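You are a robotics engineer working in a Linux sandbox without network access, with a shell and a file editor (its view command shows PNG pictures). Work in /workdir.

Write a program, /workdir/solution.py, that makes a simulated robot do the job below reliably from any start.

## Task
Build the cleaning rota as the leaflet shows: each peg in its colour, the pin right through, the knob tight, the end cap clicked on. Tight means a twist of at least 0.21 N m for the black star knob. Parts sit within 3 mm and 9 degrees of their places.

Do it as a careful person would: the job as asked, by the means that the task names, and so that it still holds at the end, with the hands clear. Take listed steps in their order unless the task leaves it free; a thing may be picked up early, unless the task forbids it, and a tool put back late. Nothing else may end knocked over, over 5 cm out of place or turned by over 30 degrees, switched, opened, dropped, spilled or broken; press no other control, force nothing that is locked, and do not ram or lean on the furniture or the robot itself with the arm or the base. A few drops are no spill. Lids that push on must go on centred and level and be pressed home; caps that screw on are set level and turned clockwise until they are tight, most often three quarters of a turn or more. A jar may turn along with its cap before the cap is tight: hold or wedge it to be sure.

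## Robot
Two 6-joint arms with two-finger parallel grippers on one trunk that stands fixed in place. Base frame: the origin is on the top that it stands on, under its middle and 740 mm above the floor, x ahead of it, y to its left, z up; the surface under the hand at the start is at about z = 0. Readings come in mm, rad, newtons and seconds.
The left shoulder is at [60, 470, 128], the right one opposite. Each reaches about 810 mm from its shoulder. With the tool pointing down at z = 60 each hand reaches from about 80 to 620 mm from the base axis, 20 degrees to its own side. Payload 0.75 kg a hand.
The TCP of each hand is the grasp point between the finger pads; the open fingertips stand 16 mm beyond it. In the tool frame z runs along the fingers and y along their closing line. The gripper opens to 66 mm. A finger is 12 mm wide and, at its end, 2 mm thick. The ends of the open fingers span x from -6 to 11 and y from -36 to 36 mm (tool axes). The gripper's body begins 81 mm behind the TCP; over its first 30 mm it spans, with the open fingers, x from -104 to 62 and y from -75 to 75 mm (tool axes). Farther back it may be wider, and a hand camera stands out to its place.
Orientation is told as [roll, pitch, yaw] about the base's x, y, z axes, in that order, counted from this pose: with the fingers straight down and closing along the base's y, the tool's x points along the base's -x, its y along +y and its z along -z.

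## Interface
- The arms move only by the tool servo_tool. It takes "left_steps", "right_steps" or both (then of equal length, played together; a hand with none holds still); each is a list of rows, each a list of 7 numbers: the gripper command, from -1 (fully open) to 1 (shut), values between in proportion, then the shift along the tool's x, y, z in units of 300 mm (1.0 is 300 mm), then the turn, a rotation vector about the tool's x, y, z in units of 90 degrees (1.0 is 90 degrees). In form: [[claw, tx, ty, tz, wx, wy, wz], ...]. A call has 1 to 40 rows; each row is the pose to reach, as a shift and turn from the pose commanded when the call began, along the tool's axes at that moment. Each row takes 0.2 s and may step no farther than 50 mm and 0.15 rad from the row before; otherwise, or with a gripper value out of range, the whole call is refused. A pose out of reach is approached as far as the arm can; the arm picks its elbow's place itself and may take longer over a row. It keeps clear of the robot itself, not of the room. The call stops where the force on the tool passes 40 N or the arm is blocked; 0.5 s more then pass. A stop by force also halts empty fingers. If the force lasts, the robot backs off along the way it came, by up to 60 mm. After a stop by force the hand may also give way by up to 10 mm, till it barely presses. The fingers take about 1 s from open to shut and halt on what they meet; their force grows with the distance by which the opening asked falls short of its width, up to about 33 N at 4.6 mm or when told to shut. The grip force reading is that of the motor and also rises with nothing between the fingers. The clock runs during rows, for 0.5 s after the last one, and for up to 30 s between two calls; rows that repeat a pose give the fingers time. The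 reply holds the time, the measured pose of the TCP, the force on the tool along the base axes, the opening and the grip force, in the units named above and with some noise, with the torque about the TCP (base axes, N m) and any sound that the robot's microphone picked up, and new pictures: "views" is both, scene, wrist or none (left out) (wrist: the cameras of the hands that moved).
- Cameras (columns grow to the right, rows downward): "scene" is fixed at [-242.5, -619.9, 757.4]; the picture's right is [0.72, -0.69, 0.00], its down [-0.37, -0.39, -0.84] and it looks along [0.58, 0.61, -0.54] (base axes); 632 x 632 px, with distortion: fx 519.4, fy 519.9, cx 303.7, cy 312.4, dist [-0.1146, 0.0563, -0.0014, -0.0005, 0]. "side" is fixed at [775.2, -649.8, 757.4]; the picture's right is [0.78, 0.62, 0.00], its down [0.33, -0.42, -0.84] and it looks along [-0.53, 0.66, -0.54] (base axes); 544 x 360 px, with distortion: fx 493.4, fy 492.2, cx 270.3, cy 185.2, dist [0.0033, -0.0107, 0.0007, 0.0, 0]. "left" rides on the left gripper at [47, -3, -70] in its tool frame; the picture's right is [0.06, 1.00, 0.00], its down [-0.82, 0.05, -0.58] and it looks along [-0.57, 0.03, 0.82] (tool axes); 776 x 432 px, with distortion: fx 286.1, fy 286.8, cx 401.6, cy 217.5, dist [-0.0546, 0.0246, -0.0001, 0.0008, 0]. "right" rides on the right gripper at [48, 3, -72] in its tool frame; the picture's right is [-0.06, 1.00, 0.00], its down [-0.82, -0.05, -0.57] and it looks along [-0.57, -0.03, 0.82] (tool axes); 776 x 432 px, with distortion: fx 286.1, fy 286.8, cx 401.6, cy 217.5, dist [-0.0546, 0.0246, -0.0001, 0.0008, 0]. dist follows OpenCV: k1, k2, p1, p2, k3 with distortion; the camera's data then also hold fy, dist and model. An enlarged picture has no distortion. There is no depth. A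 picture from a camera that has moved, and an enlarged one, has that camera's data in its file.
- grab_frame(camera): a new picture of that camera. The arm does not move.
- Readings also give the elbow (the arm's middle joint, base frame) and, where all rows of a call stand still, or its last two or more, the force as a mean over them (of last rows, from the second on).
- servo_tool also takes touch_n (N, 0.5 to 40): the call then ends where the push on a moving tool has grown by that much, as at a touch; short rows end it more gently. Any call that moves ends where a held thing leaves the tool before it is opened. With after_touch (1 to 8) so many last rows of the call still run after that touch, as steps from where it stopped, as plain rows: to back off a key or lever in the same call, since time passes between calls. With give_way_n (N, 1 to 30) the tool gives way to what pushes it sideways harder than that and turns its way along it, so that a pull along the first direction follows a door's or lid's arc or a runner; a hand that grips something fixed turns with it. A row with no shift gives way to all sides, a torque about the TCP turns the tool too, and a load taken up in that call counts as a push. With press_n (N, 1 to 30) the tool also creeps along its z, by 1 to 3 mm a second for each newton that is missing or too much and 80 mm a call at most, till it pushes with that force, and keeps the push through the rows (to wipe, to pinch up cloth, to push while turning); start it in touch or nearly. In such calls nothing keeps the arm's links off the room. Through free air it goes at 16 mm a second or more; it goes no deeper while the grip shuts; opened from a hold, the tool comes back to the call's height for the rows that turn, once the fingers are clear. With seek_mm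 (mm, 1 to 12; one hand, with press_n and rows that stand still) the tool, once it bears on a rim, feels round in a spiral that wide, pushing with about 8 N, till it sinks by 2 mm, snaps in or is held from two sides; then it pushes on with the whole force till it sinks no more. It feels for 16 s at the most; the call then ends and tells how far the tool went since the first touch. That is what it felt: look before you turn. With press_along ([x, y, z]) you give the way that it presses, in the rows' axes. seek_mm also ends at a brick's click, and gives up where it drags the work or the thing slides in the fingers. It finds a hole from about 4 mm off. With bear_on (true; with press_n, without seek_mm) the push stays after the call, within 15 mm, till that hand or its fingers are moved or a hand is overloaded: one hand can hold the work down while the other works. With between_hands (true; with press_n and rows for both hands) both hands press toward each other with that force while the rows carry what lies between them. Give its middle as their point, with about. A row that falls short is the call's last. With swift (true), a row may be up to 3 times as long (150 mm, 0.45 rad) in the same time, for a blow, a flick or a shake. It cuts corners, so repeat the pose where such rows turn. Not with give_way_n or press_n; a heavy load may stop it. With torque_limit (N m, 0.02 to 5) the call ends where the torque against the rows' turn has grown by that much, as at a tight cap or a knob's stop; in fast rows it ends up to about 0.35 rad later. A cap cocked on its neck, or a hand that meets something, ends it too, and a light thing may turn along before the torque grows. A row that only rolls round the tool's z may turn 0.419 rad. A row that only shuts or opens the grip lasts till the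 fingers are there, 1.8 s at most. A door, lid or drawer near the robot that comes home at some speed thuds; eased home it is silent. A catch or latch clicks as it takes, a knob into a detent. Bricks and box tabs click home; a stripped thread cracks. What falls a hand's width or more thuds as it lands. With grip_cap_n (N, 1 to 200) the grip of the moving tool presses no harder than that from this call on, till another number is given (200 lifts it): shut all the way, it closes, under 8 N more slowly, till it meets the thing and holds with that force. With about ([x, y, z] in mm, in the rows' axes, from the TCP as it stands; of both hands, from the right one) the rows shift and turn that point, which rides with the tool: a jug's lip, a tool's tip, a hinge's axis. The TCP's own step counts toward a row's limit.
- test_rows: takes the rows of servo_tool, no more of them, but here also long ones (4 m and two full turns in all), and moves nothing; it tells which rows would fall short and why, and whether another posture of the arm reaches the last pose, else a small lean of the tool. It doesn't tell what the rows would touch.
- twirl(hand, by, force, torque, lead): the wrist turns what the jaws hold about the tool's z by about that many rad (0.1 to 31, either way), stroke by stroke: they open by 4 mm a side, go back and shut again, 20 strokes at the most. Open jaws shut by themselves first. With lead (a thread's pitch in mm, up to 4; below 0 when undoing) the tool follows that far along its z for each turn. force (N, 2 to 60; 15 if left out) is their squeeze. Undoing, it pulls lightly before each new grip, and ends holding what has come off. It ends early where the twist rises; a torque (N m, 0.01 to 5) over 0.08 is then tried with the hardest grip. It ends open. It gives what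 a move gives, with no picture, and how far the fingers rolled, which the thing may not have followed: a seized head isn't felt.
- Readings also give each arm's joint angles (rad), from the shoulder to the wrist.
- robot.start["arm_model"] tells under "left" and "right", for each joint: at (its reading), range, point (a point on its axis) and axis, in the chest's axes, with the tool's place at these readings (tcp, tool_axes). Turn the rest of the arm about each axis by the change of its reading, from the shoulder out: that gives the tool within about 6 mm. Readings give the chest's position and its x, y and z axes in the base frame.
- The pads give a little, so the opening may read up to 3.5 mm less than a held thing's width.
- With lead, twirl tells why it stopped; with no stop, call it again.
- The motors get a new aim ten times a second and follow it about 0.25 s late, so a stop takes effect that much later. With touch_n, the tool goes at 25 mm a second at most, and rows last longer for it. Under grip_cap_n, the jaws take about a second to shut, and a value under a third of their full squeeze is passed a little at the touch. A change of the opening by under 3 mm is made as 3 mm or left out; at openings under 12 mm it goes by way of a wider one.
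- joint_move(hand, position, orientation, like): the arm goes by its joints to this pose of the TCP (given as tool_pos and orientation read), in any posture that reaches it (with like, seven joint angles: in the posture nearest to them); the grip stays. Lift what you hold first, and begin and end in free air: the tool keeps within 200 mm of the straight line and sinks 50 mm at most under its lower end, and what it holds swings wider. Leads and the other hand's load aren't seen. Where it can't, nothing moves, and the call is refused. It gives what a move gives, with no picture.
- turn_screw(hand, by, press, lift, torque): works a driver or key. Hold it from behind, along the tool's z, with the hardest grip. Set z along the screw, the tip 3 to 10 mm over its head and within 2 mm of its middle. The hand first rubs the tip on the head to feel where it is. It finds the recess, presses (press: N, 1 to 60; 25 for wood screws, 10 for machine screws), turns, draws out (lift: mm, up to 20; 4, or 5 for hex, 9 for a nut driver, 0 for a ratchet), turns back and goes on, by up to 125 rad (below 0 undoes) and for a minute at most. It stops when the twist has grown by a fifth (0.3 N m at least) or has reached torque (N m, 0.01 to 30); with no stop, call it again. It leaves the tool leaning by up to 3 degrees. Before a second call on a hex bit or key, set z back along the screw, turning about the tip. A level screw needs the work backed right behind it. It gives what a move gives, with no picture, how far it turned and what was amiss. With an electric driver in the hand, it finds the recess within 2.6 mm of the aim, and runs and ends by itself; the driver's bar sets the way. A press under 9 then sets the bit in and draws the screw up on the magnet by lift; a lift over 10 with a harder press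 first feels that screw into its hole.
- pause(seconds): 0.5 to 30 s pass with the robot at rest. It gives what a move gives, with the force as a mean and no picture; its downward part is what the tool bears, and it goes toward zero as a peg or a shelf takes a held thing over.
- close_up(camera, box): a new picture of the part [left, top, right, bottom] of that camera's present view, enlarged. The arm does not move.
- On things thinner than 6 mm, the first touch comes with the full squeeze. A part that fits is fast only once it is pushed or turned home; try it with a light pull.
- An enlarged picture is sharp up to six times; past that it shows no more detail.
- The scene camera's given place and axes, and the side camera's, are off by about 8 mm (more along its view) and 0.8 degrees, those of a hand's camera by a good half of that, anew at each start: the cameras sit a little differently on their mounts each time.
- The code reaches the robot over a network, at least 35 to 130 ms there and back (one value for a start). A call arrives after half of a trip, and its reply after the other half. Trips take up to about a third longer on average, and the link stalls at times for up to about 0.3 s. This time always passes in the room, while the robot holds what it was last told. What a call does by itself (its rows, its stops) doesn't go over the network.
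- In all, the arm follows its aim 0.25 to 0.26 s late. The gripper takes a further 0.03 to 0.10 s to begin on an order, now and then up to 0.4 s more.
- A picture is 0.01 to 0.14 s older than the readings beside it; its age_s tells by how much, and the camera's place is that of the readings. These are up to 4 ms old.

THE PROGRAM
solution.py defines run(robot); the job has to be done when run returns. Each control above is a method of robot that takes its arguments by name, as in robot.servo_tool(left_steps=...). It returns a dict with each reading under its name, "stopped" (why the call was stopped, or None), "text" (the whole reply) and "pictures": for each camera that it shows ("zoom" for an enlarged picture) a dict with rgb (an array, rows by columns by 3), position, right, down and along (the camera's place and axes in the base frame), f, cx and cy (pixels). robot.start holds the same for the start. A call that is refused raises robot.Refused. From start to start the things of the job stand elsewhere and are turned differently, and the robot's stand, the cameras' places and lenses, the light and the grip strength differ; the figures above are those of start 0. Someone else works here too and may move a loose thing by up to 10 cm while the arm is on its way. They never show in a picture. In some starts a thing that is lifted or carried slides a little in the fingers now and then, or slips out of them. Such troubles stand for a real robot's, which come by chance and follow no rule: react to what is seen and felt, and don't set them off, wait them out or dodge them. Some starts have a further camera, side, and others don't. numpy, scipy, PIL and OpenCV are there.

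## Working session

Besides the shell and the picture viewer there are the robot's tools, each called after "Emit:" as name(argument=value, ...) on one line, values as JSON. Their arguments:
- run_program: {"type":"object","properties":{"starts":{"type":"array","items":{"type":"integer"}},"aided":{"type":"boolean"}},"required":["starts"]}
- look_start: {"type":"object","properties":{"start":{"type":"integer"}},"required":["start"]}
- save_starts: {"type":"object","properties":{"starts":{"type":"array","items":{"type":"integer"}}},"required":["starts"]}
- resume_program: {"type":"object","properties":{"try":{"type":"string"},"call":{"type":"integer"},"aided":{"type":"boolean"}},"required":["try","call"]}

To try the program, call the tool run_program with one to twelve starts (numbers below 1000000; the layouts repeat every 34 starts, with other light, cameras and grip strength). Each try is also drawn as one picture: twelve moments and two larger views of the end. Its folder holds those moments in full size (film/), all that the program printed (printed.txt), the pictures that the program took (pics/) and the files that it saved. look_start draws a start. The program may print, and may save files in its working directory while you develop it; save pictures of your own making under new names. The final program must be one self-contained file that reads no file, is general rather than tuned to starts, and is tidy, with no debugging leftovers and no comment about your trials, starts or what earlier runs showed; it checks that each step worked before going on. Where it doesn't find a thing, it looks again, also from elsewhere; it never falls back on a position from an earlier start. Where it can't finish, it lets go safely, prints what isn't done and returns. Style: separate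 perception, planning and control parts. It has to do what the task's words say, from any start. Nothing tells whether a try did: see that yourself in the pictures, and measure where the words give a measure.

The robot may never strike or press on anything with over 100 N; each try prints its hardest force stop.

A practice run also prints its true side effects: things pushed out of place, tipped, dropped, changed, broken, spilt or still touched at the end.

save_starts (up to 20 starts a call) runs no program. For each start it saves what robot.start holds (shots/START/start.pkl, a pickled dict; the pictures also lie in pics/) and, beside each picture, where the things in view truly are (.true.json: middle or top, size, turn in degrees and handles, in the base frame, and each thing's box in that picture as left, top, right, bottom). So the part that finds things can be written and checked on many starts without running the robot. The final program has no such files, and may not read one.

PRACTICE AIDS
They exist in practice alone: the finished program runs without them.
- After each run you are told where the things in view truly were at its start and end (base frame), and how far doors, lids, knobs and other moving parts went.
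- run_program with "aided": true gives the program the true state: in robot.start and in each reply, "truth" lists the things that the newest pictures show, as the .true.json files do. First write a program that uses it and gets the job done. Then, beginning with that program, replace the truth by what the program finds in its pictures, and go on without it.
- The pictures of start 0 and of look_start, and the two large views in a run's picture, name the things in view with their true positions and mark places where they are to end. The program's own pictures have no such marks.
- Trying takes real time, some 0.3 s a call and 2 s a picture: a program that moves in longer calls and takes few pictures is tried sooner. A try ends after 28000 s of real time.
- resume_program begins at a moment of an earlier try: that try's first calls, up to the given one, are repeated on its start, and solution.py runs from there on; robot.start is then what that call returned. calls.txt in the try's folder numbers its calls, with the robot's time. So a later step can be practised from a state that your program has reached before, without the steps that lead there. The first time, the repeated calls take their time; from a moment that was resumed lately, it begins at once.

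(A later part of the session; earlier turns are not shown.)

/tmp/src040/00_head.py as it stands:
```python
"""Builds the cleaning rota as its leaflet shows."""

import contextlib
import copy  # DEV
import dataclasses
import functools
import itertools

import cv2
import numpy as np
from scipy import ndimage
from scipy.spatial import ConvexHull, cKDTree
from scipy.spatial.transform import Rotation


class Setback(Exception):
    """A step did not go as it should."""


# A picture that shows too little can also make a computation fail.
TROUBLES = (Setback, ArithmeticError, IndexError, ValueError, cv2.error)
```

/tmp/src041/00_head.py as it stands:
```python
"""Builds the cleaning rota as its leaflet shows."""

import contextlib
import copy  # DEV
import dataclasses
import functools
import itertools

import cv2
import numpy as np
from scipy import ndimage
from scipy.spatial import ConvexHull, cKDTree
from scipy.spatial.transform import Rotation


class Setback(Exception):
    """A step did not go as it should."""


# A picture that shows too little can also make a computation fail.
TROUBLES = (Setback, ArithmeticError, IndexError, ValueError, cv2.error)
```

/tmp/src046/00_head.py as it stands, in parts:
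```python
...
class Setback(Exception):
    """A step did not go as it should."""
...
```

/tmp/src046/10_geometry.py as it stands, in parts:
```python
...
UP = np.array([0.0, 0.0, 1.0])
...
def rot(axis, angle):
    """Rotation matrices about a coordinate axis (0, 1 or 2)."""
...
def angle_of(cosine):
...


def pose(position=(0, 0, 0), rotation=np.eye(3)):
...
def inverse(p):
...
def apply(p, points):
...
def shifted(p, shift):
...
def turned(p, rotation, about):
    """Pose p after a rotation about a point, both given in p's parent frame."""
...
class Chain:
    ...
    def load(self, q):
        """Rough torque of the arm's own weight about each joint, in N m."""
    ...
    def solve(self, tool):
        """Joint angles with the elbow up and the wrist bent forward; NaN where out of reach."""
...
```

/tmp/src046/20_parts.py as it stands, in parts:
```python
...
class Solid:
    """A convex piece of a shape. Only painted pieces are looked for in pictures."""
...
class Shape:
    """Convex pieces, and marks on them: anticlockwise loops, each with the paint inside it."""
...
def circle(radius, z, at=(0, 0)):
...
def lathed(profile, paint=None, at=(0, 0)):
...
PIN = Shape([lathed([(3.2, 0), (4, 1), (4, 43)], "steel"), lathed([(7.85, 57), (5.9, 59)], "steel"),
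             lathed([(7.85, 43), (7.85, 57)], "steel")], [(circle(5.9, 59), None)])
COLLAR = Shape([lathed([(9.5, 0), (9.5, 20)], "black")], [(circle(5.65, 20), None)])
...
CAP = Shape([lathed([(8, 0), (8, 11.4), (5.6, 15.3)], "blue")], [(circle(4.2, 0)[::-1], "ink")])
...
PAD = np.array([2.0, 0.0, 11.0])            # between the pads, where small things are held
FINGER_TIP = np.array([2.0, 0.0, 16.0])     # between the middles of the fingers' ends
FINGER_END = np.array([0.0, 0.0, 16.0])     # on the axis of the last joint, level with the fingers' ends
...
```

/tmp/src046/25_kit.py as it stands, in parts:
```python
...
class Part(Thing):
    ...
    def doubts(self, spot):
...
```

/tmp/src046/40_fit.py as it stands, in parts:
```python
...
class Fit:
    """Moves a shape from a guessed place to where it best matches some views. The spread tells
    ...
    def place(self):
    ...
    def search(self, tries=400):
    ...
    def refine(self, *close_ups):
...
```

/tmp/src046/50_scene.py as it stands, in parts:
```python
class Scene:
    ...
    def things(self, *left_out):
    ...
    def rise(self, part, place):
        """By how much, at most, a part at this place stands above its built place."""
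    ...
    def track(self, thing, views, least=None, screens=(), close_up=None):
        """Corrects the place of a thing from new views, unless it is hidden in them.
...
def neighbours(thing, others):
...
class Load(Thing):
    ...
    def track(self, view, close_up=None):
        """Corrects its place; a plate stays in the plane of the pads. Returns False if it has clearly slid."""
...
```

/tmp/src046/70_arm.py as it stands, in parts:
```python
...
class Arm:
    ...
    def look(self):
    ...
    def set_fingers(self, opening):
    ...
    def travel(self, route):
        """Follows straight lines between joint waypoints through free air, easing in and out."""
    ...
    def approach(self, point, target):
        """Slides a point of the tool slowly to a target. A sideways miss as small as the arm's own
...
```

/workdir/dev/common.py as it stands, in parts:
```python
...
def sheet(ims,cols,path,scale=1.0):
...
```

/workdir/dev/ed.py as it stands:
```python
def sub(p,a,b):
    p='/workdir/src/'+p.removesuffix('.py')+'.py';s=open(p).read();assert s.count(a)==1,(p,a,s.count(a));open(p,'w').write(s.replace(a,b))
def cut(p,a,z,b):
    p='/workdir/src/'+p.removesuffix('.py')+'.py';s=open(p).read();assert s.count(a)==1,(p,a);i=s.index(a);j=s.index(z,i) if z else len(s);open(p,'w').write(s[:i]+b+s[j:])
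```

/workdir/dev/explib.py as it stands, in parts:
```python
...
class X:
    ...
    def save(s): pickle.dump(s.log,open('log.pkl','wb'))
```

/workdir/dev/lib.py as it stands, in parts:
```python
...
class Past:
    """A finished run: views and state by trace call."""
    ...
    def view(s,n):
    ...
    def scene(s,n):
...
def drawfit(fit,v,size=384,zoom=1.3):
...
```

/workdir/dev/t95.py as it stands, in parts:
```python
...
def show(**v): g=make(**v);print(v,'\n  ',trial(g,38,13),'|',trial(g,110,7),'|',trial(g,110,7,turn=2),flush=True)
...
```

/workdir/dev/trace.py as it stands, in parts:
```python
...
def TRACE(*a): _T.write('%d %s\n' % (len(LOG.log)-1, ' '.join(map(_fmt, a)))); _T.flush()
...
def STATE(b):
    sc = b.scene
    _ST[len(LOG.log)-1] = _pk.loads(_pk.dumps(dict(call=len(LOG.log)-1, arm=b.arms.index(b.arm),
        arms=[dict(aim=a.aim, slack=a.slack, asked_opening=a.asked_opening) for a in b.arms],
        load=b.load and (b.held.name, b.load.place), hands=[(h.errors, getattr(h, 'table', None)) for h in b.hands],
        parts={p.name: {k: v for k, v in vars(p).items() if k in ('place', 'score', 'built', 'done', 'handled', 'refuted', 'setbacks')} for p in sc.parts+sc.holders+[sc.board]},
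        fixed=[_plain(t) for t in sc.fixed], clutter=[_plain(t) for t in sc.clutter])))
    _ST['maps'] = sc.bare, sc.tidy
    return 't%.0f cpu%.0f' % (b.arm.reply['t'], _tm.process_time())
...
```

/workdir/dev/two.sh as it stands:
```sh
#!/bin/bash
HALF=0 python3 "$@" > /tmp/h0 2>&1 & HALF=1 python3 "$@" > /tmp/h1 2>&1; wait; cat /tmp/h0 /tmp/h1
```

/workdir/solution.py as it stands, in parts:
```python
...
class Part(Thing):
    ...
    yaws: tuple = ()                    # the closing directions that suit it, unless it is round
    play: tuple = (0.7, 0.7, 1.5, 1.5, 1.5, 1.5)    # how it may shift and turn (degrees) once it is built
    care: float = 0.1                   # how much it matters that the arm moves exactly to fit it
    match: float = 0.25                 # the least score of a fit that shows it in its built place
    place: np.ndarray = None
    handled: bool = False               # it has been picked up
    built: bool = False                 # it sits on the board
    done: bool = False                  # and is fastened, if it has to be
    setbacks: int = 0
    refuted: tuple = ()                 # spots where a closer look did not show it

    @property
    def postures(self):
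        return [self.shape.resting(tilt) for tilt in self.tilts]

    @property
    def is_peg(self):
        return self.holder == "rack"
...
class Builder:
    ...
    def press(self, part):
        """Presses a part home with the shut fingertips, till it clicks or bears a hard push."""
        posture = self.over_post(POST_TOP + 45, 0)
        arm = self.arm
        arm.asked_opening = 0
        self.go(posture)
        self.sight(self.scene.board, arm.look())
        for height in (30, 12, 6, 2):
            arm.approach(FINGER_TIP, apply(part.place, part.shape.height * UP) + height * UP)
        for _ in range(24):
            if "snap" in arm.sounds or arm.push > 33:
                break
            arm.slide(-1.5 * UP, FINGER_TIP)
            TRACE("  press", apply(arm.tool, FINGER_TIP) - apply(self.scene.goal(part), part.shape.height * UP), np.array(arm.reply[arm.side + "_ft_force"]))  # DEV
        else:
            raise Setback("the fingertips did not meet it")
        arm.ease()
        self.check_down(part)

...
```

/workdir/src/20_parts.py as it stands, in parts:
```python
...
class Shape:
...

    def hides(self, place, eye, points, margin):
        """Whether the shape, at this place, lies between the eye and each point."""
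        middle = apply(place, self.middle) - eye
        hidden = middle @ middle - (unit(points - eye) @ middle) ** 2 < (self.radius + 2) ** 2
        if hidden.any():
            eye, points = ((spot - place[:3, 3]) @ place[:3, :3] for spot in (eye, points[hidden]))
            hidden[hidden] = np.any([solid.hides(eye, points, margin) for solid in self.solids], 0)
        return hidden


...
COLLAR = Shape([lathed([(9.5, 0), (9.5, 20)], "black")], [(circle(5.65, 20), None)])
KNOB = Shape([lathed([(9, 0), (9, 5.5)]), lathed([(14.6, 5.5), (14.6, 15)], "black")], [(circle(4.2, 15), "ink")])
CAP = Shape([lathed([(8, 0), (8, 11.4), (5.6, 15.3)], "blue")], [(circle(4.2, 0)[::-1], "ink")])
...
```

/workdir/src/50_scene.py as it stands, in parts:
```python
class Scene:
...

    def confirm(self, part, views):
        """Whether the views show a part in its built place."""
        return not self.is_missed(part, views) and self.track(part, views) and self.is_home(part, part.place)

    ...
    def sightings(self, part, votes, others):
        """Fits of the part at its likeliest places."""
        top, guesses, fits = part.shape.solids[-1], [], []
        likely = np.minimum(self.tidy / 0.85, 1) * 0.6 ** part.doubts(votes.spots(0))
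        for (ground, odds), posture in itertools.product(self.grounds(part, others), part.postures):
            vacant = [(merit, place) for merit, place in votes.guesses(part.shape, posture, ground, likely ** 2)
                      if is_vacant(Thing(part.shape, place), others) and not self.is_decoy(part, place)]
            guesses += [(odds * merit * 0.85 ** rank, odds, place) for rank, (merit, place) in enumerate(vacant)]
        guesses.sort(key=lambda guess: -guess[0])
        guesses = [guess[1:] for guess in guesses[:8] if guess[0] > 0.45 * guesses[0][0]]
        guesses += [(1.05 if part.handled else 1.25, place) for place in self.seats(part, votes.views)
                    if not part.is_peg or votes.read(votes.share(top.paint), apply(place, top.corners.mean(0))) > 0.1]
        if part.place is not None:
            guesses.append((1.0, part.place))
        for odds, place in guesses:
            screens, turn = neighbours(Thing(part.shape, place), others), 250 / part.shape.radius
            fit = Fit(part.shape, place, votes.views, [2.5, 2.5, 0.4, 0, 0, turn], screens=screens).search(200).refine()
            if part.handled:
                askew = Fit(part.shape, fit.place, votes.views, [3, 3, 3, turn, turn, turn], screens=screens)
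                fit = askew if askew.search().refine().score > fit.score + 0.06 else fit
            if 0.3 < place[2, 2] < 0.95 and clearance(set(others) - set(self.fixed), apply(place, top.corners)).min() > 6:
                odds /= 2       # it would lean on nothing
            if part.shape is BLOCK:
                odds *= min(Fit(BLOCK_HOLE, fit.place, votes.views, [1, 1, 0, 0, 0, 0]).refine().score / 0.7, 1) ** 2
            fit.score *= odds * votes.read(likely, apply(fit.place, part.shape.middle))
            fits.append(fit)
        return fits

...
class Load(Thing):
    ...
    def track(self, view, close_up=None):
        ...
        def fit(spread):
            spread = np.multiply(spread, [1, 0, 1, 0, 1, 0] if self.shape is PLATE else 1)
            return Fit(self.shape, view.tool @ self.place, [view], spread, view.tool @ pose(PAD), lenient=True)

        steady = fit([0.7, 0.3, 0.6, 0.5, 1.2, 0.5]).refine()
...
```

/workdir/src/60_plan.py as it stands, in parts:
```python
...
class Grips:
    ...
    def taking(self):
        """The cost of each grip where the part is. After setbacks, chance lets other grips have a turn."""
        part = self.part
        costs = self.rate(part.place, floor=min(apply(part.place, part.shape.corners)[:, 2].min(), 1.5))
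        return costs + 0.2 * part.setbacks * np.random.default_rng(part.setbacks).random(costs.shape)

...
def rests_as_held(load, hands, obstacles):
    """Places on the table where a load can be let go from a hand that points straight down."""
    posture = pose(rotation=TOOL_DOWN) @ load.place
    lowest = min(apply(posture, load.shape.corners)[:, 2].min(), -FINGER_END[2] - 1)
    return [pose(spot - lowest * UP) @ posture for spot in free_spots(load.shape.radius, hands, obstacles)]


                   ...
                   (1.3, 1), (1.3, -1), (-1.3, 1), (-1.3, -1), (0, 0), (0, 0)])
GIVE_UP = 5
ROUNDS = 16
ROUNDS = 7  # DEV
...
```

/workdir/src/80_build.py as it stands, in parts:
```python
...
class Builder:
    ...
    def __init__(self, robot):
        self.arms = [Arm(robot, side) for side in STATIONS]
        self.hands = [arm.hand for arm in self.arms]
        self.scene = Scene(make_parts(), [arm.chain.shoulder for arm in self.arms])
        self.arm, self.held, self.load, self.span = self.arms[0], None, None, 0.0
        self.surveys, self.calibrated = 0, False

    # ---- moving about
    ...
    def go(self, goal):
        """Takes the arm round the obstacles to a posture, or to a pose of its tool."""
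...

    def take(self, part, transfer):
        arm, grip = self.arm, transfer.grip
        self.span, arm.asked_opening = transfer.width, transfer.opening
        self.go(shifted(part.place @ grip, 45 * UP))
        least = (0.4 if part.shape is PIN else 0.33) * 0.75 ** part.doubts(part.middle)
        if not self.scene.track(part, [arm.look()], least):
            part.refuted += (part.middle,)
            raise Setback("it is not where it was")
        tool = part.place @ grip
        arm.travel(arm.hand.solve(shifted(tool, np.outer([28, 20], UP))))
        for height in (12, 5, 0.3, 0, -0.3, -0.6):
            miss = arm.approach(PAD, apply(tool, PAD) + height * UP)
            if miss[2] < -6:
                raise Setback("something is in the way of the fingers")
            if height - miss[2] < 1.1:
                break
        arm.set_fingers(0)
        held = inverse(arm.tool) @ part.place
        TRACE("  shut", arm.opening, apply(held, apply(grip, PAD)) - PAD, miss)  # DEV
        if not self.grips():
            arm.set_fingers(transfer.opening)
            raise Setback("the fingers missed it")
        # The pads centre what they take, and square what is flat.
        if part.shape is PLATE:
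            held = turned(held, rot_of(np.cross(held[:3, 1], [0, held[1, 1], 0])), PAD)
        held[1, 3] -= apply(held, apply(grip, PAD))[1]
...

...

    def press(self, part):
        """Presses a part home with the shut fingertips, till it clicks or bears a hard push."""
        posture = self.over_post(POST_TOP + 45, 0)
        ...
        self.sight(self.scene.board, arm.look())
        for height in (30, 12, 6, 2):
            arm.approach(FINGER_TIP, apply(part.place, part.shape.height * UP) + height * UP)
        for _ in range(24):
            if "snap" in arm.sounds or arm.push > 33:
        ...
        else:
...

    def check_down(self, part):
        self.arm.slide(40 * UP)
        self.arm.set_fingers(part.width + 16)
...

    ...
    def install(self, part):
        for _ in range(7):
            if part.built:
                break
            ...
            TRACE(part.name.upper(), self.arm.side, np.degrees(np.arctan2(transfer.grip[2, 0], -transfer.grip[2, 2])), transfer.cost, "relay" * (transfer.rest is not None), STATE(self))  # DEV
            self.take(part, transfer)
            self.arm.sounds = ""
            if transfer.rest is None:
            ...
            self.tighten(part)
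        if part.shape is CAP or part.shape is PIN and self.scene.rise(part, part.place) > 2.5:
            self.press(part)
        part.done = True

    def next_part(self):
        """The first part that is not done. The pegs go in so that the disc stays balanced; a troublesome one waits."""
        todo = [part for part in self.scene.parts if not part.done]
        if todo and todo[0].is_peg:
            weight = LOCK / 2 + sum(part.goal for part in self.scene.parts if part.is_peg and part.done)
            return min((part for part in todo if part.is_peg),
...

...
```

View /tmp/a.png

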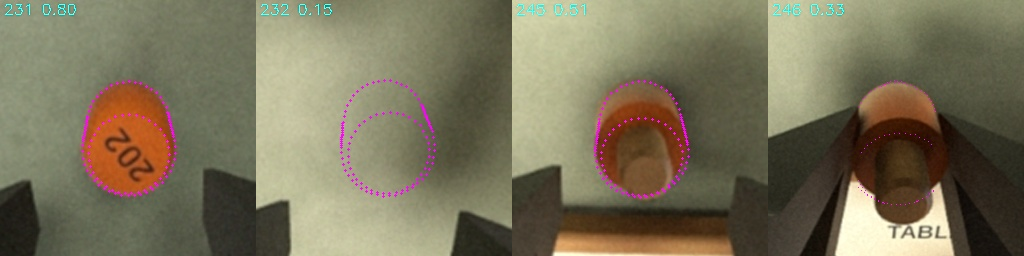

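```bash
cd /workdir/dev; cat > t145.py <<'E'
from lib import *
R=sorted(sum((glob.glob('/workdir/runs/%s/state.pkl'%p) for p in sys.argv[1:]),[]))[int(os.environ['HALF'])::2]
for d in R:
    run=d.split('/')[-2];P=Past(run);ns=[n for n in P.pics][-3:];V=[P.view(n) for n in ns];sc=P.scene(max(P.S));cap=sc.named['cap'];kn=sc.named['knob']
    if not sc.named['plate'].done: continue
    o=[]
    for p in (cap,kn):
        f=Fit(p.shape,p.place,V,[2,2,3,3,3,0],p.place,neighbours(p,sc.things(p))).refine();o.append(f)
    off=inverse(sc.board.place)@o[0].place
    print(run,'top',apply(off,[0,0,15.3]),'tilt %.1f'%np.degrees(angle_of(off[2,2])),'over knob %.2f'%(o[0].place[2,3]-o[1].place[2,3]))
    if run in('046_start72','046_start75'): sheet([drawfit(o[0],v,300,2) for v in V],3,'/tmp/a%d.png'%(run[-1]=='5'))
E
bash two.sh t145.py '04[16]*'; python3 -c "
from PIL import Image;import numpy as np
Image.fromarray(np.vstack([np.array(Image.open('/tmp/a%d.png'%k)) for k in (0,1)])).save('/tmp/a.png')"; python3 t144.py 046_start72:1668-1688:cap | cut -c1-130
```

```text
041_start36 top [ -0.91   0.04 115.84] tilt 3.9 over knob 18.49
041_start47 top [ -0.28   0.07 115.63] tilt 1.4 over knob 18.31
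041_start53 top [  0.09  -0.17 116.07] tilt 0.8 over knob 18.60
041_start65 top [  0.26   0.24 115.75] tilt 1.3 over knob 18.83
046_start113 top [ -0.06  -0.02 116.63] tilt 0.2 over knob 19.18
046_start72 top [  0.62   0.5  115.95] tilt 1.6 over knob 18.59
046_start86 top [ -0.13  -0.15 115.84] tilt 0.2 over knob 19.32
041_start45 top [ -0.37  -0.18 116.19] tilt 1.0 over knob 18.90
041_start50 top [ -0.38   0.56 115.77] tilt 2.2 over knob 18.14
041_start60 top [ -0.21   0.04 115.84] tilt 0.6 over knob 18.79
046_start104 top [ -0.11  -0.07 116.03] tilt 0.2 over knob 18.50
046_start133 top [  0.12   0.56 115.76] tilt 1.8 over knob 18.53
046_start75 top [ -0.21  -0.05 116.44] tilt 0.5 over knob 18.80
046_start95 top [ -1.     0.31 115.82] tilt 3.7 over knob 18.16
== 046_start72:1668-1688:cap
1668 pad [326.8 150.9 143.2] z [-0.  0. -1.] y [ 0.8  0.6 -0. ] w 0.0 F [1.1, -0.4, 4.2] part [328.3 148.9 101.8] [] st0.78
1669 pad [328.5 146.7 154. ] z [-0.  0. -1.] y [0.8 0.6 0. ] w 0.0 F [-7.2, 8.9, -2.9] part [328.3 148.9 101.8] [] st0.80
1670 pad [329.3 150.1 133.1] z [ 0.  0. -1.] y [0.8 0.6 0. ] w 0.0 F [0.9, -1.5, 4.3] part [328.3 148.9 101.8] [] st0.77
1671 pad [330.1 148.8 129.7] z [ 0. -0. -1.] y [0.8 0.6 0. ] w 0.0 F [1.3, -0.4, 5.0] part [328.3 148.9 101.8] [] st0.77
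1672 pad [326.7 148.3 123.9] z [ 0. -0. -1.] y [0.8 0.6 0. ] w 0.0 F [1.2, -0.6, 4.0] part [328.3 148.9 101.8] [] st0.77
1673 pad [326.8 147.9 123.4] z [ 0. -0. -1.] y [0.8 0.6 0. ] w 0.0 F [3.0, -3.6, 11.4] part [328.3 148.9 101.8] [] st0.77
1674 pad [326.8 147.9 123.3] z [ 0. -0. -1.] y [0.8 0.6 0. ] w 0.0 F [2.6, -1.8, 10.7] part [328.3 148.9 101.8] [] st0.77
1675 pad [326.9 147.7 123.2] z [ 0. -0. -1.] y [0.8 0.6 0. ] w 0.0 F [2.3, -2.3, 14.9] part [328.3 148.9 101.8] [] st0.77
1676 pad [326.7 147.6 123.1] z [ 0.01 -0.01 -1.  ] y [0.8 0.6 0. ] w 0.0 F [2.1, -1.5, 15.0] part [328.3 148.9 101.8] [] st0.76
1677 pad [326.7 147.1 122.8] z [ 0.01 -0.01 -1.  ] y [0.8 0.6 0. ] w 0.0 F [1.0, 0.3, 15.7] part [328.3 148.9 101.8] [] st0.76
1678 pad [326.3 146.4 122.3] z [ 0.01 -0.01 -1.  ] y [0.8 0.6 0. ] w 0.0 F [0.3, -0.2, 16.7] part [328.3 148.9 101.8] [] st0.76
1679 pad [326.2 146.2 122.3] z [ 0.01 -0.01 -1.  ] y [0.8 0.6 0. ] w 0.0 F [1.2, -0.1, 17.7] part [328.3 148.9 101.8] [] st0.76
1680 pad [326.2 146.1 122.3] z [ 0.02 -0.02 -1.  ] y [0.8 0.6 0. ] w 0.0 F [-0.4, 0.2, 21.8] part [328.3 148.9 101.8] [] st0.76
1681 pad [326.2 146.  122.3] z [ 0.02 -0.02 -1.  ] y [0.8 0.6 0. ] w 0.0 F [0.1, 0.1, 22.8] part [328.3 148.9 101.8] [] st0.76
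1682 pad [326.3 146.  122.3] z [ 0.02 -0.02 -1.  ] y [0.8 0.6 0. ] w 0.0 F [0.0, 1.6, 25.6] part [328.3 148.9 101.8] [] st0.76
1683 pad [326.3 146.  122.3] z [ 0.02 -0.02 -1.  ] y [0.8 0.6 0. ] w 0.0 F [-3.6, 3.7, 27.4] part [328.3 148.9 101.8] [] st0.76
1684 pad [326.4 145.9 122.3] z [ 0.02 -0.02 -1.  ] y [0.8 0.6 0. ] w 0.0 F [-2.4, 3.6, 30.8] part [328.3 148.9 101.8] [] st0.76
1685 pad [326.7 145.8 122.4] z [ 0.02 -0.02 -1.  ] y [0.8 0.6 0. ] w 0.0 F [-3.8, 3.6, 32.6] part [328.3 148.9 101.8] [] st0.76
1686 pad [326.9 145.7 122.4] z [ 0.02 -0.03 -1.  ] y [0.8 0.6 0. ] w 0.0 F [-4.1, 5.1, 35.6] part [328.3 148.9 101.8] [] st0.76
1687 pad [326.7 145.9 122.8] z [ 0.02 -0.03 -1.  ] y [0.8 0.6 0. ] w 0.0 F [-4.1, 4.5, -3.0] part [328.3 148.9 101.8] [] st0.76
1688 pad [328.4 145.3 162.1] z [ 0.01 -0.01 -1.  ] y [0.8 0.6 0. ] w 0.0 F [0.7, -1.2, -6.1] part [328.3 148.9 101.8] [] st0.80
```

View /tmp/a.png

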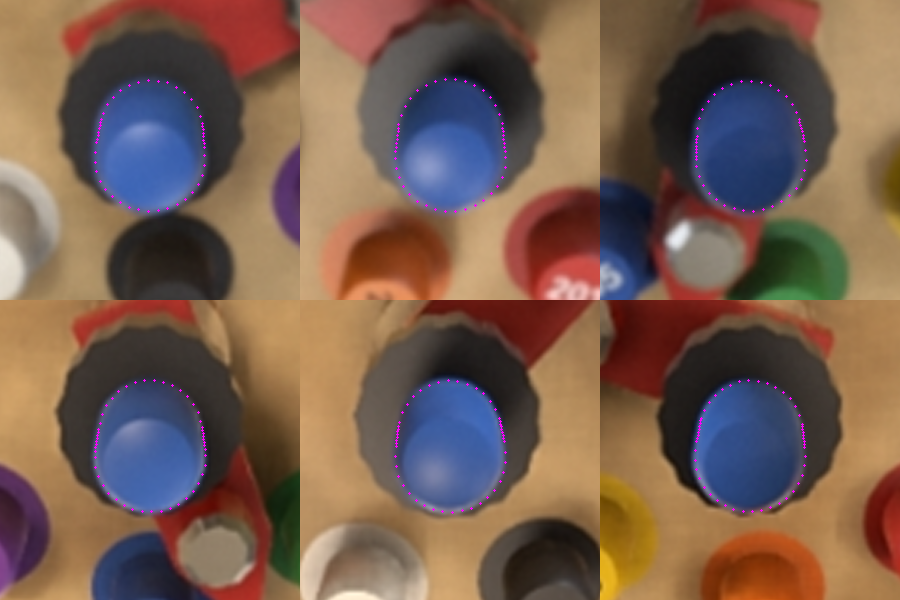

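```bash
cd /workdir/dev; python3 ev.py 046_start95 | cut -c1-600; awk '$1>=750 && $1<=790' ../runs/046_start95/trace.txt | cut -c1-170; python3 jm.py 046_start95:762-775:knob:disc:pointer:collar:board | cut -c1-260
```

```text
== 046_start95
50 spacer L0 di po
129 SETBACK pointer the fingers missed it 
190 pointer L0 | 226 pin R45 wh wh gr re re bl bl bl ye or pu co co | 737 knob L0
   771 [l z101 w27] disc(1) 0 1 0 3 0; red(1) 40 -2 1 -56 175; yellow(1) 25 25 7 61 90; green(1) 25 -1 8 -81 90; purple(1) 7 2 8 -11 89
   772 [l z100 w27] disc(1) 1 -1 0 -2 0; red(1) -16 -56 -14 63 -85; blue(1) 4 -4 11 -14 17; purple(1) 9 -15 0 178 1; white(1) 17 -29 7 -91 88 T T T
865 SETBACK knob it is not in its place, or has jolted others out of theirs 
924 green L105> | 943 green L87> | 962 green L53> gr | 1020 white L87> | 1040 white L53> wh bl | 1138 red L53> re | 1196 purple L87> | 1215 purple L53> pu | 1272 yellow L-140> | 1293 yellow L53> ye T T T | 1413 cap L0 snap | 1453 plate L37
1492 END cpu 208 mem 822
750   down 37 -0.31 0.75 -0.99 3.5
751   down 34 -0.34 0.50 -1.14 5.3
753   held #322 s0.67 v0.67 [0.1 0 -0.1 -0.1 0.3 0] or #323 s0.69 v0.67 [-0.1 0 0.2 0 0.2 0]
753   track board  #324 s0.84 v0.19 [-0.1 -0.1 0.2 0 0 0]
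754   down 31.5 -0.11 -0.12 0.11 5.0
755   down 29.8 -0.02 -0.43 -0.74 5.3
756   down 27 -0.23 -0.02 0.21 4.9
757   down 25 -0.00 0.04 -1.28 3.8
758   down 22.5 0.02 0.12 1.23 3.9
759   down 17.7 0.09 -0.15 -0.64 3.7
760   down 12.8 0.07 0.04 0.55 3.6
761   down 8.0 0.28 -0.40 0.34 7.0
764   track knob  #325 s0.60 v0.81 [0 -0.2 7.0 0 -0.2 0]
767   track board  #326 s0.80 v0.23 [0.4 0 -0.4 0 0 -0.1]
772   twist 5.5 False 5.5 -0.05 26.7 [0.6 -0.2 3.2] [-0.6 -2.1 3.5] knob 187 144 96 y-122 t0 board 197 145 55 y-84 t0
777   track board  #327 s0.75 v0.18 [-0.1 -0.8 0.5 0 0 0]
782   twist 5.5 False 5.5 0.00 26.7 [-0.5 0.3 1.7] [1.3 -3.8 -0.4] knob 186 145 95 y-68 t0 board 196 146 55 y-85 t0
787   track board  #328 s0.70 v0.19 [-1.2 -0.8 -0.2 0 0 -0.3]
== 046_start95:762-775:knob:disc:pointer:collar:board
762 sl  184.9 142.7 109.1  |  | kno 187 144 97 y-171 t0 dis 187 145 40 y-85 t0 poi 163 143 57 y-85 t5 col 187 144 74 y173 t5 boa 197 145 55 y-84 t0
763 sl 1.4 185.4 141.2 153.1  |  | kno 187 144 97 y-171 t0 dis 187 145 40 y-85 t0 poi 163 143 57 y-85 t5 col 187 144 74 y173 t5 boa 197 145 55 y-84 t0
764 sl 0.8 185.5 141.1 153.4  |  | kno 187 144 97 y-171 t0 dis 187 145 40 y-85 t0 poi 163 143 57 y-85 t5 col 187 144 74 y173 t5 boa 197 145 55 y-84 t0
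765 sl 4.8 184.6 144.3 167.3  |  | kno 187 144 97 y-171 t0 dis 187 145 40 y-85 t0 poi 163 143 57 y-85 t5 col 187 144 74 y173 t5 boa 197 145 55 y-84 t0
766 sl 3.0 183.8 144.8 147.0  |  | kno 187 144 97 y-171 t0 dis 187 145 40 y-85 t0 poi 163 143 57 y-85 t5 col 187 144 74 y173 t5 boa 197 145 55 y-84 t0
767 sl 0.8 183.8 144.9 146.8  |  | kno 187 144 97 y-171 t0 dis 187 145 40 y-85 t0 poi 163 143 57 y-85 t5 col 187 144 74 y173 t5 boa 197 145 55 y-84 t0
768 sl 2.9 184.0 145.5 107.9  |  | kno 187 144 97 y-171 t0 dis 187 145 40 y-85 t0 poi 163 143 57 y-85 t5 col 187 144 74 y173 t5 boa 197 145 55 y-84 t0
769 sl 1.0 184.0 145.1 105.1  |  | kno 187 144 97 y-171 t0 dis 187 145 40 y-85 t0 poi 163 143 57 y-85 t5 col 187 144 74 y173 t5 boa 197 145 55 y-84 t0
770 sl 1.0 184.3 144.9 103.1  |  | kno 187 144 97 y-171 t0 dis 187 145 40 y-85 t0 poi 163 143 57 y-85 t5 col 187 144 74 y173 t5 boa 197 145 55 y-84 t0
771 sl 1.4 183.7 144.6 101.4  |  | kno 187 144 97 y-170 t0 dis 187 145 40 y-82 t0 poi 163 139 57 y-78 t6 col 187 144 74 y-168 t5 boa 197 145 55 y-84 t0
772 sl 6.1 184.1 144.9 100.0  |  | kno 187 144 96 y-122 t0 dis 188 144 40 y-84 t0 poi 163 139 57 y-78 t6 col 187 144 73 y-166 t5 boa 197 145 55 y-84 t0
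773 sl 1.0 184.0 144.9 100.0  |  | kno 187 144 96 y-122 t0 dis 188 144 40 y-84 t0 poi 163 139 57 y-78 t6 col 187 144 73 y-166 t5 boa 197 145 55 y-84 t0
774 sl 1.2 184.0 144.9 100.0  |  | kno 187 144 96 y-122 t0 dis 188 144 40 y-84 t0 poi 163 139 57 y-78 t6 col 187 144 73 y-166 t5 boa 197 145 55 y-84 t0
775 sl 1.0 184.1 145.2 106.8  |  | kno 187 144 96 y-122 t0 dis 188 144 40 y-84 t0 poi 163 139 57 y-78 t6 col 187 144 73 y-166 t5 boa 197 145 55 y-84 t0
```

```bash
cd /workdir/dev; cat > e_.py <<'E'
from ed import *
sub('20_parts','''KNOB = Shape([lathed([(9, 0)''','''# From close by, the collar's glossy wall mirrors what is round it, and only its rims show.
HELD_COLLAR = Shape([Solid(COLLAR.corners)], [(circle(9.5, 20), "black"), (circle(9.5, 0), None), *COLLAR.marks])
KNOB = Shape([lathed([(9, 0)''')
sub('20_parts','''    def hides(self, place, eye, points, margin):
''','''    def lowest(self, place):
        return apply(place, self.corners)[:, 2].min()

    def reversed(self, place):
        """The place turned end for end about the top piece, on the same ground."""
        new = place @ turned(np.eye(4), rot(0, np.pi), self.solids[-1].corners.mean(0))
        return shifted(new, (self.lowest(place) - self.lowest(new)) * UP)

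    def hides(self, place, eye, points, margin):
''')
sub('60_plan','''floor=min(apply(part.place, part.shape.corners)[:, 2].min(), 1.5))''','''floor=min(part.shape.lowest(part.place), 1.5))''')
sub('60_plan','''min(apply(posture, load.shape.corners)[:, 2].min(), -FINGER_END[2] - 1)''','''min(load.shape.lowest(posture), -FINGER_END[2] - 1)''')
sub('50_scene','''                fit = askew if askew.search().refine().score > fit.score + 0.06 else fit
''','''                if askew.search().refine().score > fit.score + 0.06 and part.shape.lowest(askew.place) > -4:
                    fit = askew
''')
sub('50_scene','''    def confirm(self, part, views):
''','''    def reverse(self, peg, views):
        """Turns a peg's place end for end if the views show it so. Returns whether they do."""
        spread, screens = [3, 3, 0.2, 0, 0, 3 * (abs(peg.place[2, 2]) < 0.9)], neighbours(peg, self.things(peg))
        old, new = (Fit(peg.shape, place, views, spread, screens=screens).search().refine()
                    for place in (peg.place, peg.shape.reversed(peg.place)))
        if wrong := new.score > max(old.score + 0.08, 0.4) and new.seen > 0.5 * old.seen:
            peg.place = new.place
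        TRACE("  reverse", old, new, wrong)  # DEV
        return wrong

    def confirm(self, part, views):
''')
sub('50_scene','''            return Fit(self.shape, view.tool @ self.place, [view], spread, view.tool @ pose(PAD), lenient=True)
''','''            shape = HELD_COLLAR if self.shape is COLLAR else self.shape
            return Fit(shape, view.tool @ self.place, [view], spread, view.tool @ pose(PAD), lenient=True)
''')
cut('80_build','''    def take(self, part, transfer):''','''        arm.set_fingers(0)
        held =''','''    def hover(self, part, transfer):
        """Has a close look at a part from above its grip. Returns False if it lies the other way round."""
        self.span, self.arm.asked_opening = transfer.width, transfer.opening
        self.go(shifted(part.place @ transfer.grip, 45 * UP))
        views = [self.arm.look()]
        there = self.scene.track(part, views, (0.4 if part.shape is PIN else 0.33) * 0.75 ** part.doubts(part.middle))
        if part.is_peg and self.scene.reverse(part, views):
            return False
        if not there:
            part.refuted += (part.middle,)
            raise Setback("it is not where it was")
        return True

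    def take(self, part, transfer):
        arm, grip = self.arm, transfer.grip
        tool = part.place @ grip
        arm.travel(arm.hand.solve(shifted(tool, np.outer([28, 20], UP))))
        for height in (12, 5, 0.3, 0, -0.3, -0.6):
            left = (apply(arm.tool, PAD) - apply(tool, PAD))[2]
            if left < 1.1:
                break
            miss = arm.approach(PAD, apply(tool, PAD) + min(height, left - 1) * UP)
            if miss[2] < -6 and arm.push > 6:
                raise Setback("something is in the way of the fingers")
''')
sub('80_build','''            self.take(part, transfer)
''','''            if not self.hover(part, transfer):
                continue
            self.take(part, transfer)
''')
sub('80_build','''        for _ in range(7):
''','''        for _ in range(8):
''')
sub('80_build','''    def press(self, part):
''','''    def press(self, part, aside=(0, 0)):
''')
sub('80_build','''        for height in (30, 12, 6, 2):
            arm.approach(FINGER_TIP, apply(part.place, part.shape.height * UP) + height * UP)
''','''        top = apply(part.place, part.shape.height * UP) + arm.tool[:3, :2] @ aside
        for height in (15, 10, 7, 4.5, 2):
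            arm.approach(FINGER_TIP, top + height * UP)
''')
sub('80_build','''    def check_down(self, part):
''','''    def click_on(self, cap):
        """Presses the cap on its middle, and then round about that, till it clicks."""
        for aside in PRESS_SPOTS:
            self.press(cap, aside)
            self.clicked = "snap" in self.arm.sounds
            if self.clicked:
                return

    def check_down(self, part):
''')
sub('80_build','''        if part.shape is CAP or part.shape is PIN and self.scene.rise(part, part.place) > 2.5:
''','''        elif part.shape is CAP:
            self.click_on(part)
        elif part.shape is PIN and self.scene.rise(part, part.place) > 2.5:
''')
sub('80_build','''        self.surveys, self.calibrated = 0, False
''','''        self.surveys, self.calibrated, self.clicked = 0, False, False
''')
sub('80_build','''if not part.done]
        print(''','''if not part.done]
        undone += ["a click from the cap"] * (not self.clicked)
        print(''')
sub('60_plan','''GIVE_UP = 5
''','''PRESS_SPOTS = [(0, 0), (0, 0), (0, 2), (0, -2), (2.5, 0), (-2.5, 0)]
GIVE_UP = 5
''')
E
python3 e_.py; cat ../src/00_head.py ../src/10_geometry.py; cat build.sh; cat xlib.py | head -30; head -5 ../runs/046_start72/calls.txt; grep -c snap ../runs/046_start75/calls.txt
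```

```text
"""Builds the cleaning rota as its leaflet shows."""

import contextlib
import dataclasses
import functools
import itertools

import cv2
import numpy as np
from scipy import ndimage
from scipy.spatial import ConvexHull, cKDTree
from scipy.spatial.transform import Rotation


class Setback(Exception):
    """A step did not go as it should."""


# A picture that shows too little can also make a computation fail.
TROUBLES = (Setback, ArithmeticError, IndexError, ValueError, cv2.error)


# ======================================================================================
# Geometry and kinematics (lengths in mm, angles in rad, poses as 4 x 4 matrices)
# ======================================================================================

UP = np.array([0.0, 0.0, 1.0])
TOOL_DOWN = np.diag([-1.0, 1.0, -1.0])


def unit(v):
    v = np.asarray(v, float)
    return v / np.maximum(length(v)[..., None], 1e-12)


def length(v):
    return np.sqrt(np.einsum("...i,...i", v, v))


def wrap(angle):
    return (angle + np.pi) % (2 * np.pi) - np.pi


def heading(v):
    return np.arctan2(v[..., 1], v[..., 0])


def rot(axis, angle):
    """Rotation matrices about a coordinate axis (0, 1 or 2)."""
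    angle = np.asarray(angle, float)
    i, j = (axis + 1) % 3, (axis + 2) % 3
    m = np.zeros(angle.shape + (3, 3))
    m[..., axis, axis] = 1
    m[..., i, i] = m[..., j, j] = np.cos(angle)
    m[..., j, i] = np.sin(angle)
    m[..., i, j] = -m[..., j, i]
    return m


def rot_of(vector):
    return cv2.Rodrigues(np.asarray(vector, float))[0]


def vector_of(rotation):
    return Rotation.from_matrix(rotation).as_rotvec()


def angle_of(cosine):
    return np.arccos(np.clip(cosine, -1, 1))


def pose(position=(0, 0, 0), rotation=np.eye(3)):
    position, rotation = np.asarray(position, float), np.asarray(rotation, float)
    m = np.zeros(np.broadcast_shapes(position.shape[:-1], rotation.shape[:-2]) + (4, 4))
    m[..., :3, :3], m[..., :3, 3], m[..., 3, 3] = rotation, position, 1
    return m


def inverse(p):
    back = np.swapaxes(p[..., :3, :3], -1, -2)
    return pose(-(back @ p[..., :3, 3:])[..., 0], back)


def trued(p):
    """The pose without the rounding errors that pile up in products."""
    return pose(p[:3, 3], rot_of(vector_of(p[:3, :3])))


def apply(p, points):
    return np.asarray(points, float) @ p[:3, :3].T + p[:3, 3]


def shifted(p, shift):
    return pose(p[..., :3, 3] + shift, p[..., :3, :3])


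def turned(p, rotation, about):
    """Pose p after a rotation about a point, both given in p's parent frame."""
    return pose(about - rotation @ about, rotation) @ p


class Chain:
    """Closed-form kinematics of one arm: waist, shoulder, elbow and a spherical wrist."""

    JOINTS = [0, 1, 3, 4, 5, 6]

    def __init__(self, model, chest):
        at, limits, point, axis = (np.array(model[key])[self.JOINTS]
                                   for key in ("at", "range", "point", "axis"))
        upper, fore, hand = point[2] - point[1], point[4] - point[2], model["tcp"] - point[4]
        self.sign = np.sign([axis[0, 2], 1, 1, axis[3] @ fore, 1, axis[5] @ hand])
        self.low, self.high = np.sort(limits * self.sign[:, None]).T
        self.shoulder = point[1] + np.round(chest)
        self.upper, self.fore, self.hand = length(upper), length(fore), length(hand)
        self.bend = np.arctan2(upper @ np.cross(axis[1], UP), upper[2]) - at[1]

    def skeleton(self, q):
        """Elbow, wrist, the six joint axes and the tool's pose."""
        q = np.moveaxis(np.asarray(q, float), -1, 0)
        waist = rot(2, q[0])
        elbow = self.shoulder + self.upper * (waist @ rot(1, q[1] + self.bend))[..., 2]
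        fore = waist @ rot(1, q[1] + q[2] - np.pi / 2) @ rot(0, q[3])
        wrist = elbow + self.fore * fore[..., 0]
        tool = fore @ rot(1, q[4] + np.pi / 2) @ rot(2, q[5])
        axes = np.stack([waist[..., 2], waist[..., 1], waist[..., 1],
                         fore[..., 0], fore[..., 1], tool[..., 2]], -2)
        return elbow, wrist, axes, pose(wrist + self.hand * tool[..., 2], tool)

    def forward(self, q):
        return self.skeleton(q)[3]

    def stretch(self, q):
        """The distance from shoulder to wrist, as a share of the greatest."""
        return abs(self.upper + self.fore * np.exp(1j * (q[..., 2] - self.bend))) / (self.upper + self.fore)

    def jacobian(self, q, point=(0, 0, 0)):
        """Shift of a point of the tool (rows 0-2) and turn of the tool (rows 3-5) per joint."""
        elbow, wrist, axes, tool = self.skeleton(q)
        pivots = np.array([self.shoulder, self.shoulder, elbow, wrist, wrist, wrist])
        return np.vstack([np.cross(axes, apply(tool, point) - pivots).T, axes.T])

    def load(self, q):
        """Rough torque of the arm's own weight about each joint, in N m."""
        elbow, wrist, axes, tool = self.skeleton(q)
        hand = wrist + 100 * tool[..., :3, 2] - 15 * tool[..., :3, 0]
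        at_wrist = 0.96 * (hand - wrist)
        at_elbow = at_wrist + 1.42 * (wrist - elbow)
        at_shoulder = at_elbow + 2.25 * (elbow - self.shoulder)
        moments = np.stack([at_shoulder] * 2 + [at_elbow] + [at_wrist] * 3, -2)
        return 9.81e-3 * (np.cross(moments, -UP) * axes).sum(-1)

    def solve(self, tool):
        """Joint angles with the elbow up and the wrist bent forward; NaN where out of reach."""
        reach = tool[..., :3, 3] - self.hand * tool[..., :3, 2] - self.shoulder
        far = length(reach)
        with np.errstate(invalid="ignore"):
            lift = np.arccos((self.upper ** 2 + far ** 2 - self.fore ** 2) / (2 * self.upper * far))
            drop = np.arccos((self.fore ** 2 + far ** 2 - self.upper ** 2) / (2 * self.fore * far))
        waist, slope = heading(reach), np.arccos(reach[..., 2] / far)
        fore = rot(2, waist) @ rot(1, slope + drop - np.pi / 2)
        m = np.swapaxes(fore, -1, -2) @ tool[..., :3, :3]
        shoulder = slope - lift - self.bend
        return np.stack([waist, shoulder, slope + drop - shoulder,
                         np.arctan2(m[..., 1, 2], -m[..., 2, 2]),
                         angle_of(m[..., 0, 2]),
                         np.arctan2(m[..., 0, 1], -m[..., 0, 0])], -1)

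    def read(self, angles, position, orientation):
        """Joint angles, sharpened with the tool's pose, which is reported more finely."""
        q = np.array(angles)[self.JOINTS] * self.sign
        tool = self.forward(q)
        rotation = Rotation.from_euler("xyz", orientation).as_matrix() @ TOOL_DOWN
        miss = np.r_[position - tool[:3, 3], vector_of(rotation @ tool[:3, :3].T), np.zeros(6)]
        noise = np.repeat([0.12, 7e-4, 6e-4, 6e-4], 3)
        rows = np.vstack([self.jacobian(q), np.eye(6)]) / noise[:, None]
        return q + np.linalg.lstsq(rows, miss / noise, rcond=None)[0]


#!/bin/bash
# usage: build.sh [extra files...]  (no extra: final)
cd /workdir; cat src/*.py "$@" > solution.py; python3 -m py_compile solution.py && wc -l solution.py

def truth(name):
    for t in LOG.log[-1][2].get('truth', []):
        if name in t['name']: return '%s %d %d %d y%d t%d' % (name, *t['centre'], t['yaw'], t['tilt'])
    return name + ' -'
def extra(r): return ' / '.join(l for l in r['text'].split('\n') if not l.startswith(('left_', 'right_', 'chest', 't:', 'left joints')))[:400]
def force(arm): return np.array(arm.reply[arm.side + '_ft_force'])
def begin(robot):
    b = Builder(robot); RESUME(b); return b, b.arm
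_PREV = {}
def kicked(but='purple'):
    o = []
    for t in LOG.log[-1][2].get('truth', []):
        n = t['name'].split()[0]
        if 'room' in t['name'] and n != but:
            v = np.r_[t['centre'], t['yaw'], t['tilt']]
            if n in _PREV and 39 < _PREV[n][2] < 44 and _PREV[n][4] < 10:
                d = v - _PREV[n]; d[3] = (d[3] + 180) % 360 - 180
                if abs(d[:3]).max() > 3 or abs(d[3]) > 3: o.append('%s%s' % (n[:3], '!' if abs(d[:3]).max() > 8 else '%d' % d[3]))
            _PREV[n] = v
    return o
def seated(): return sum(39 < v[2] < 44 and v[4] < 10 for v in _PREV.values())
def watch(*a):
    if k := kicked(): TRACE('KICK', *a, k, truth('disc'), truth('purple'))
    if seated() < 2: raise Setback('gone')
def jmove(arm, aim):
    tool = arm.chain.forward(aim)
    like = np.zeros(7); like[Chain.JOINTS] = aim * arm.chain.sign
    r = arm.robot.joint_move(hand=arm.side, position=tool[:3, 3].tolist(), orientation=Rotation.from_matrix(tool[:3, :3] @ TOOL_DOWN).as_euler('xyz').tolist(), like=like.tolist())
    arm.note(r)
1 4.2 s servo_tool
2 6.6 s servo_tool
3 7.4 s servo_tool
4 11.4 s servo_tool
5 12.2 s servo_tool
0
```

```bash
cd /workdir/dev; cat > e_.py <<'E'
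from ed import *
cut('80_build','''        for aside in PRESS_SPOTS:''','''    def check_down''','''        for aside in PRESS_SPOTS:
            if not cap.clicked:
                self.press(cap, aside)

''')
sub('80_build','''        self.surveys, self.calibrated, self.clicked = 0, False, False
''','''        self.surveys, self.calibrated = 0, False
''')
sub('80_build','''(not self.clicked)''','''(not self.scene.named["cap"].clicked)''')
sub('80_build','''            raise Setback("the fingertips did not meet it")
''','''            raise Setback("the fingertips did not meet it")
        part.clicked = "snap" in arm.sounds
''')
sub('25_kit','''    setbacks: int = 0
''','''    clicked: bool = False               # it was heard to snap home
    setbacks: int = 0
''')
E
python3 e_.py; sed -i "s/'refuted', 'setbacks')/'refuted', 'setbacks', 'clicked')/" trace.py
cat > t146.py <<'E'
from lib import *
def TRACE(*a): print(*[x.score if isinstance(x,Fit) else x for x in a])
import lib; lib.TRACE=TRACE
P=Past('046_start72')
for n,nm in ((846,'black peg'),(870,'black peg'),(247,'white peg')):
    sc=P.scene(n);p=sc.named[nm];V=[P.view(n)];sc.track(p,V,.33);print(sc.reverse(p,V),p.middle)
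E
python3 t146.py; cd ..; bash dev/build.sh dev/trace.py dev/xlib.py; python3 -m pyflakes solution.py 2>&1 | head; rm -rf /tmp/src047; cp -r src /tmp/src047
```

```text
  track black peg  0.377554400441434 [-0.16  0.05  0.16  0.    0.   -0.05]
  reverse 0.37769441318098523 0.6004113343419523 True
True [ -48.56 -138.76   10.5 ]
  track black peg  0.38629591678155106 [-0.   -0.01  0.02  0.    0.    0.  ]
  reverse 0.38629445622066244 0.6050845591224848 True
True [207.27 -65.2   19.5 ]
  track white peg  0.7629081948643421 [ 0.    0.   -0.01  0.    0.    0.  ]
  reverse 0.7618569849293966 0.33621025550794725 False
False [ 242.83 -110.74   19.04]
2248 solution.py
python3.13: No module named pyflakes
```

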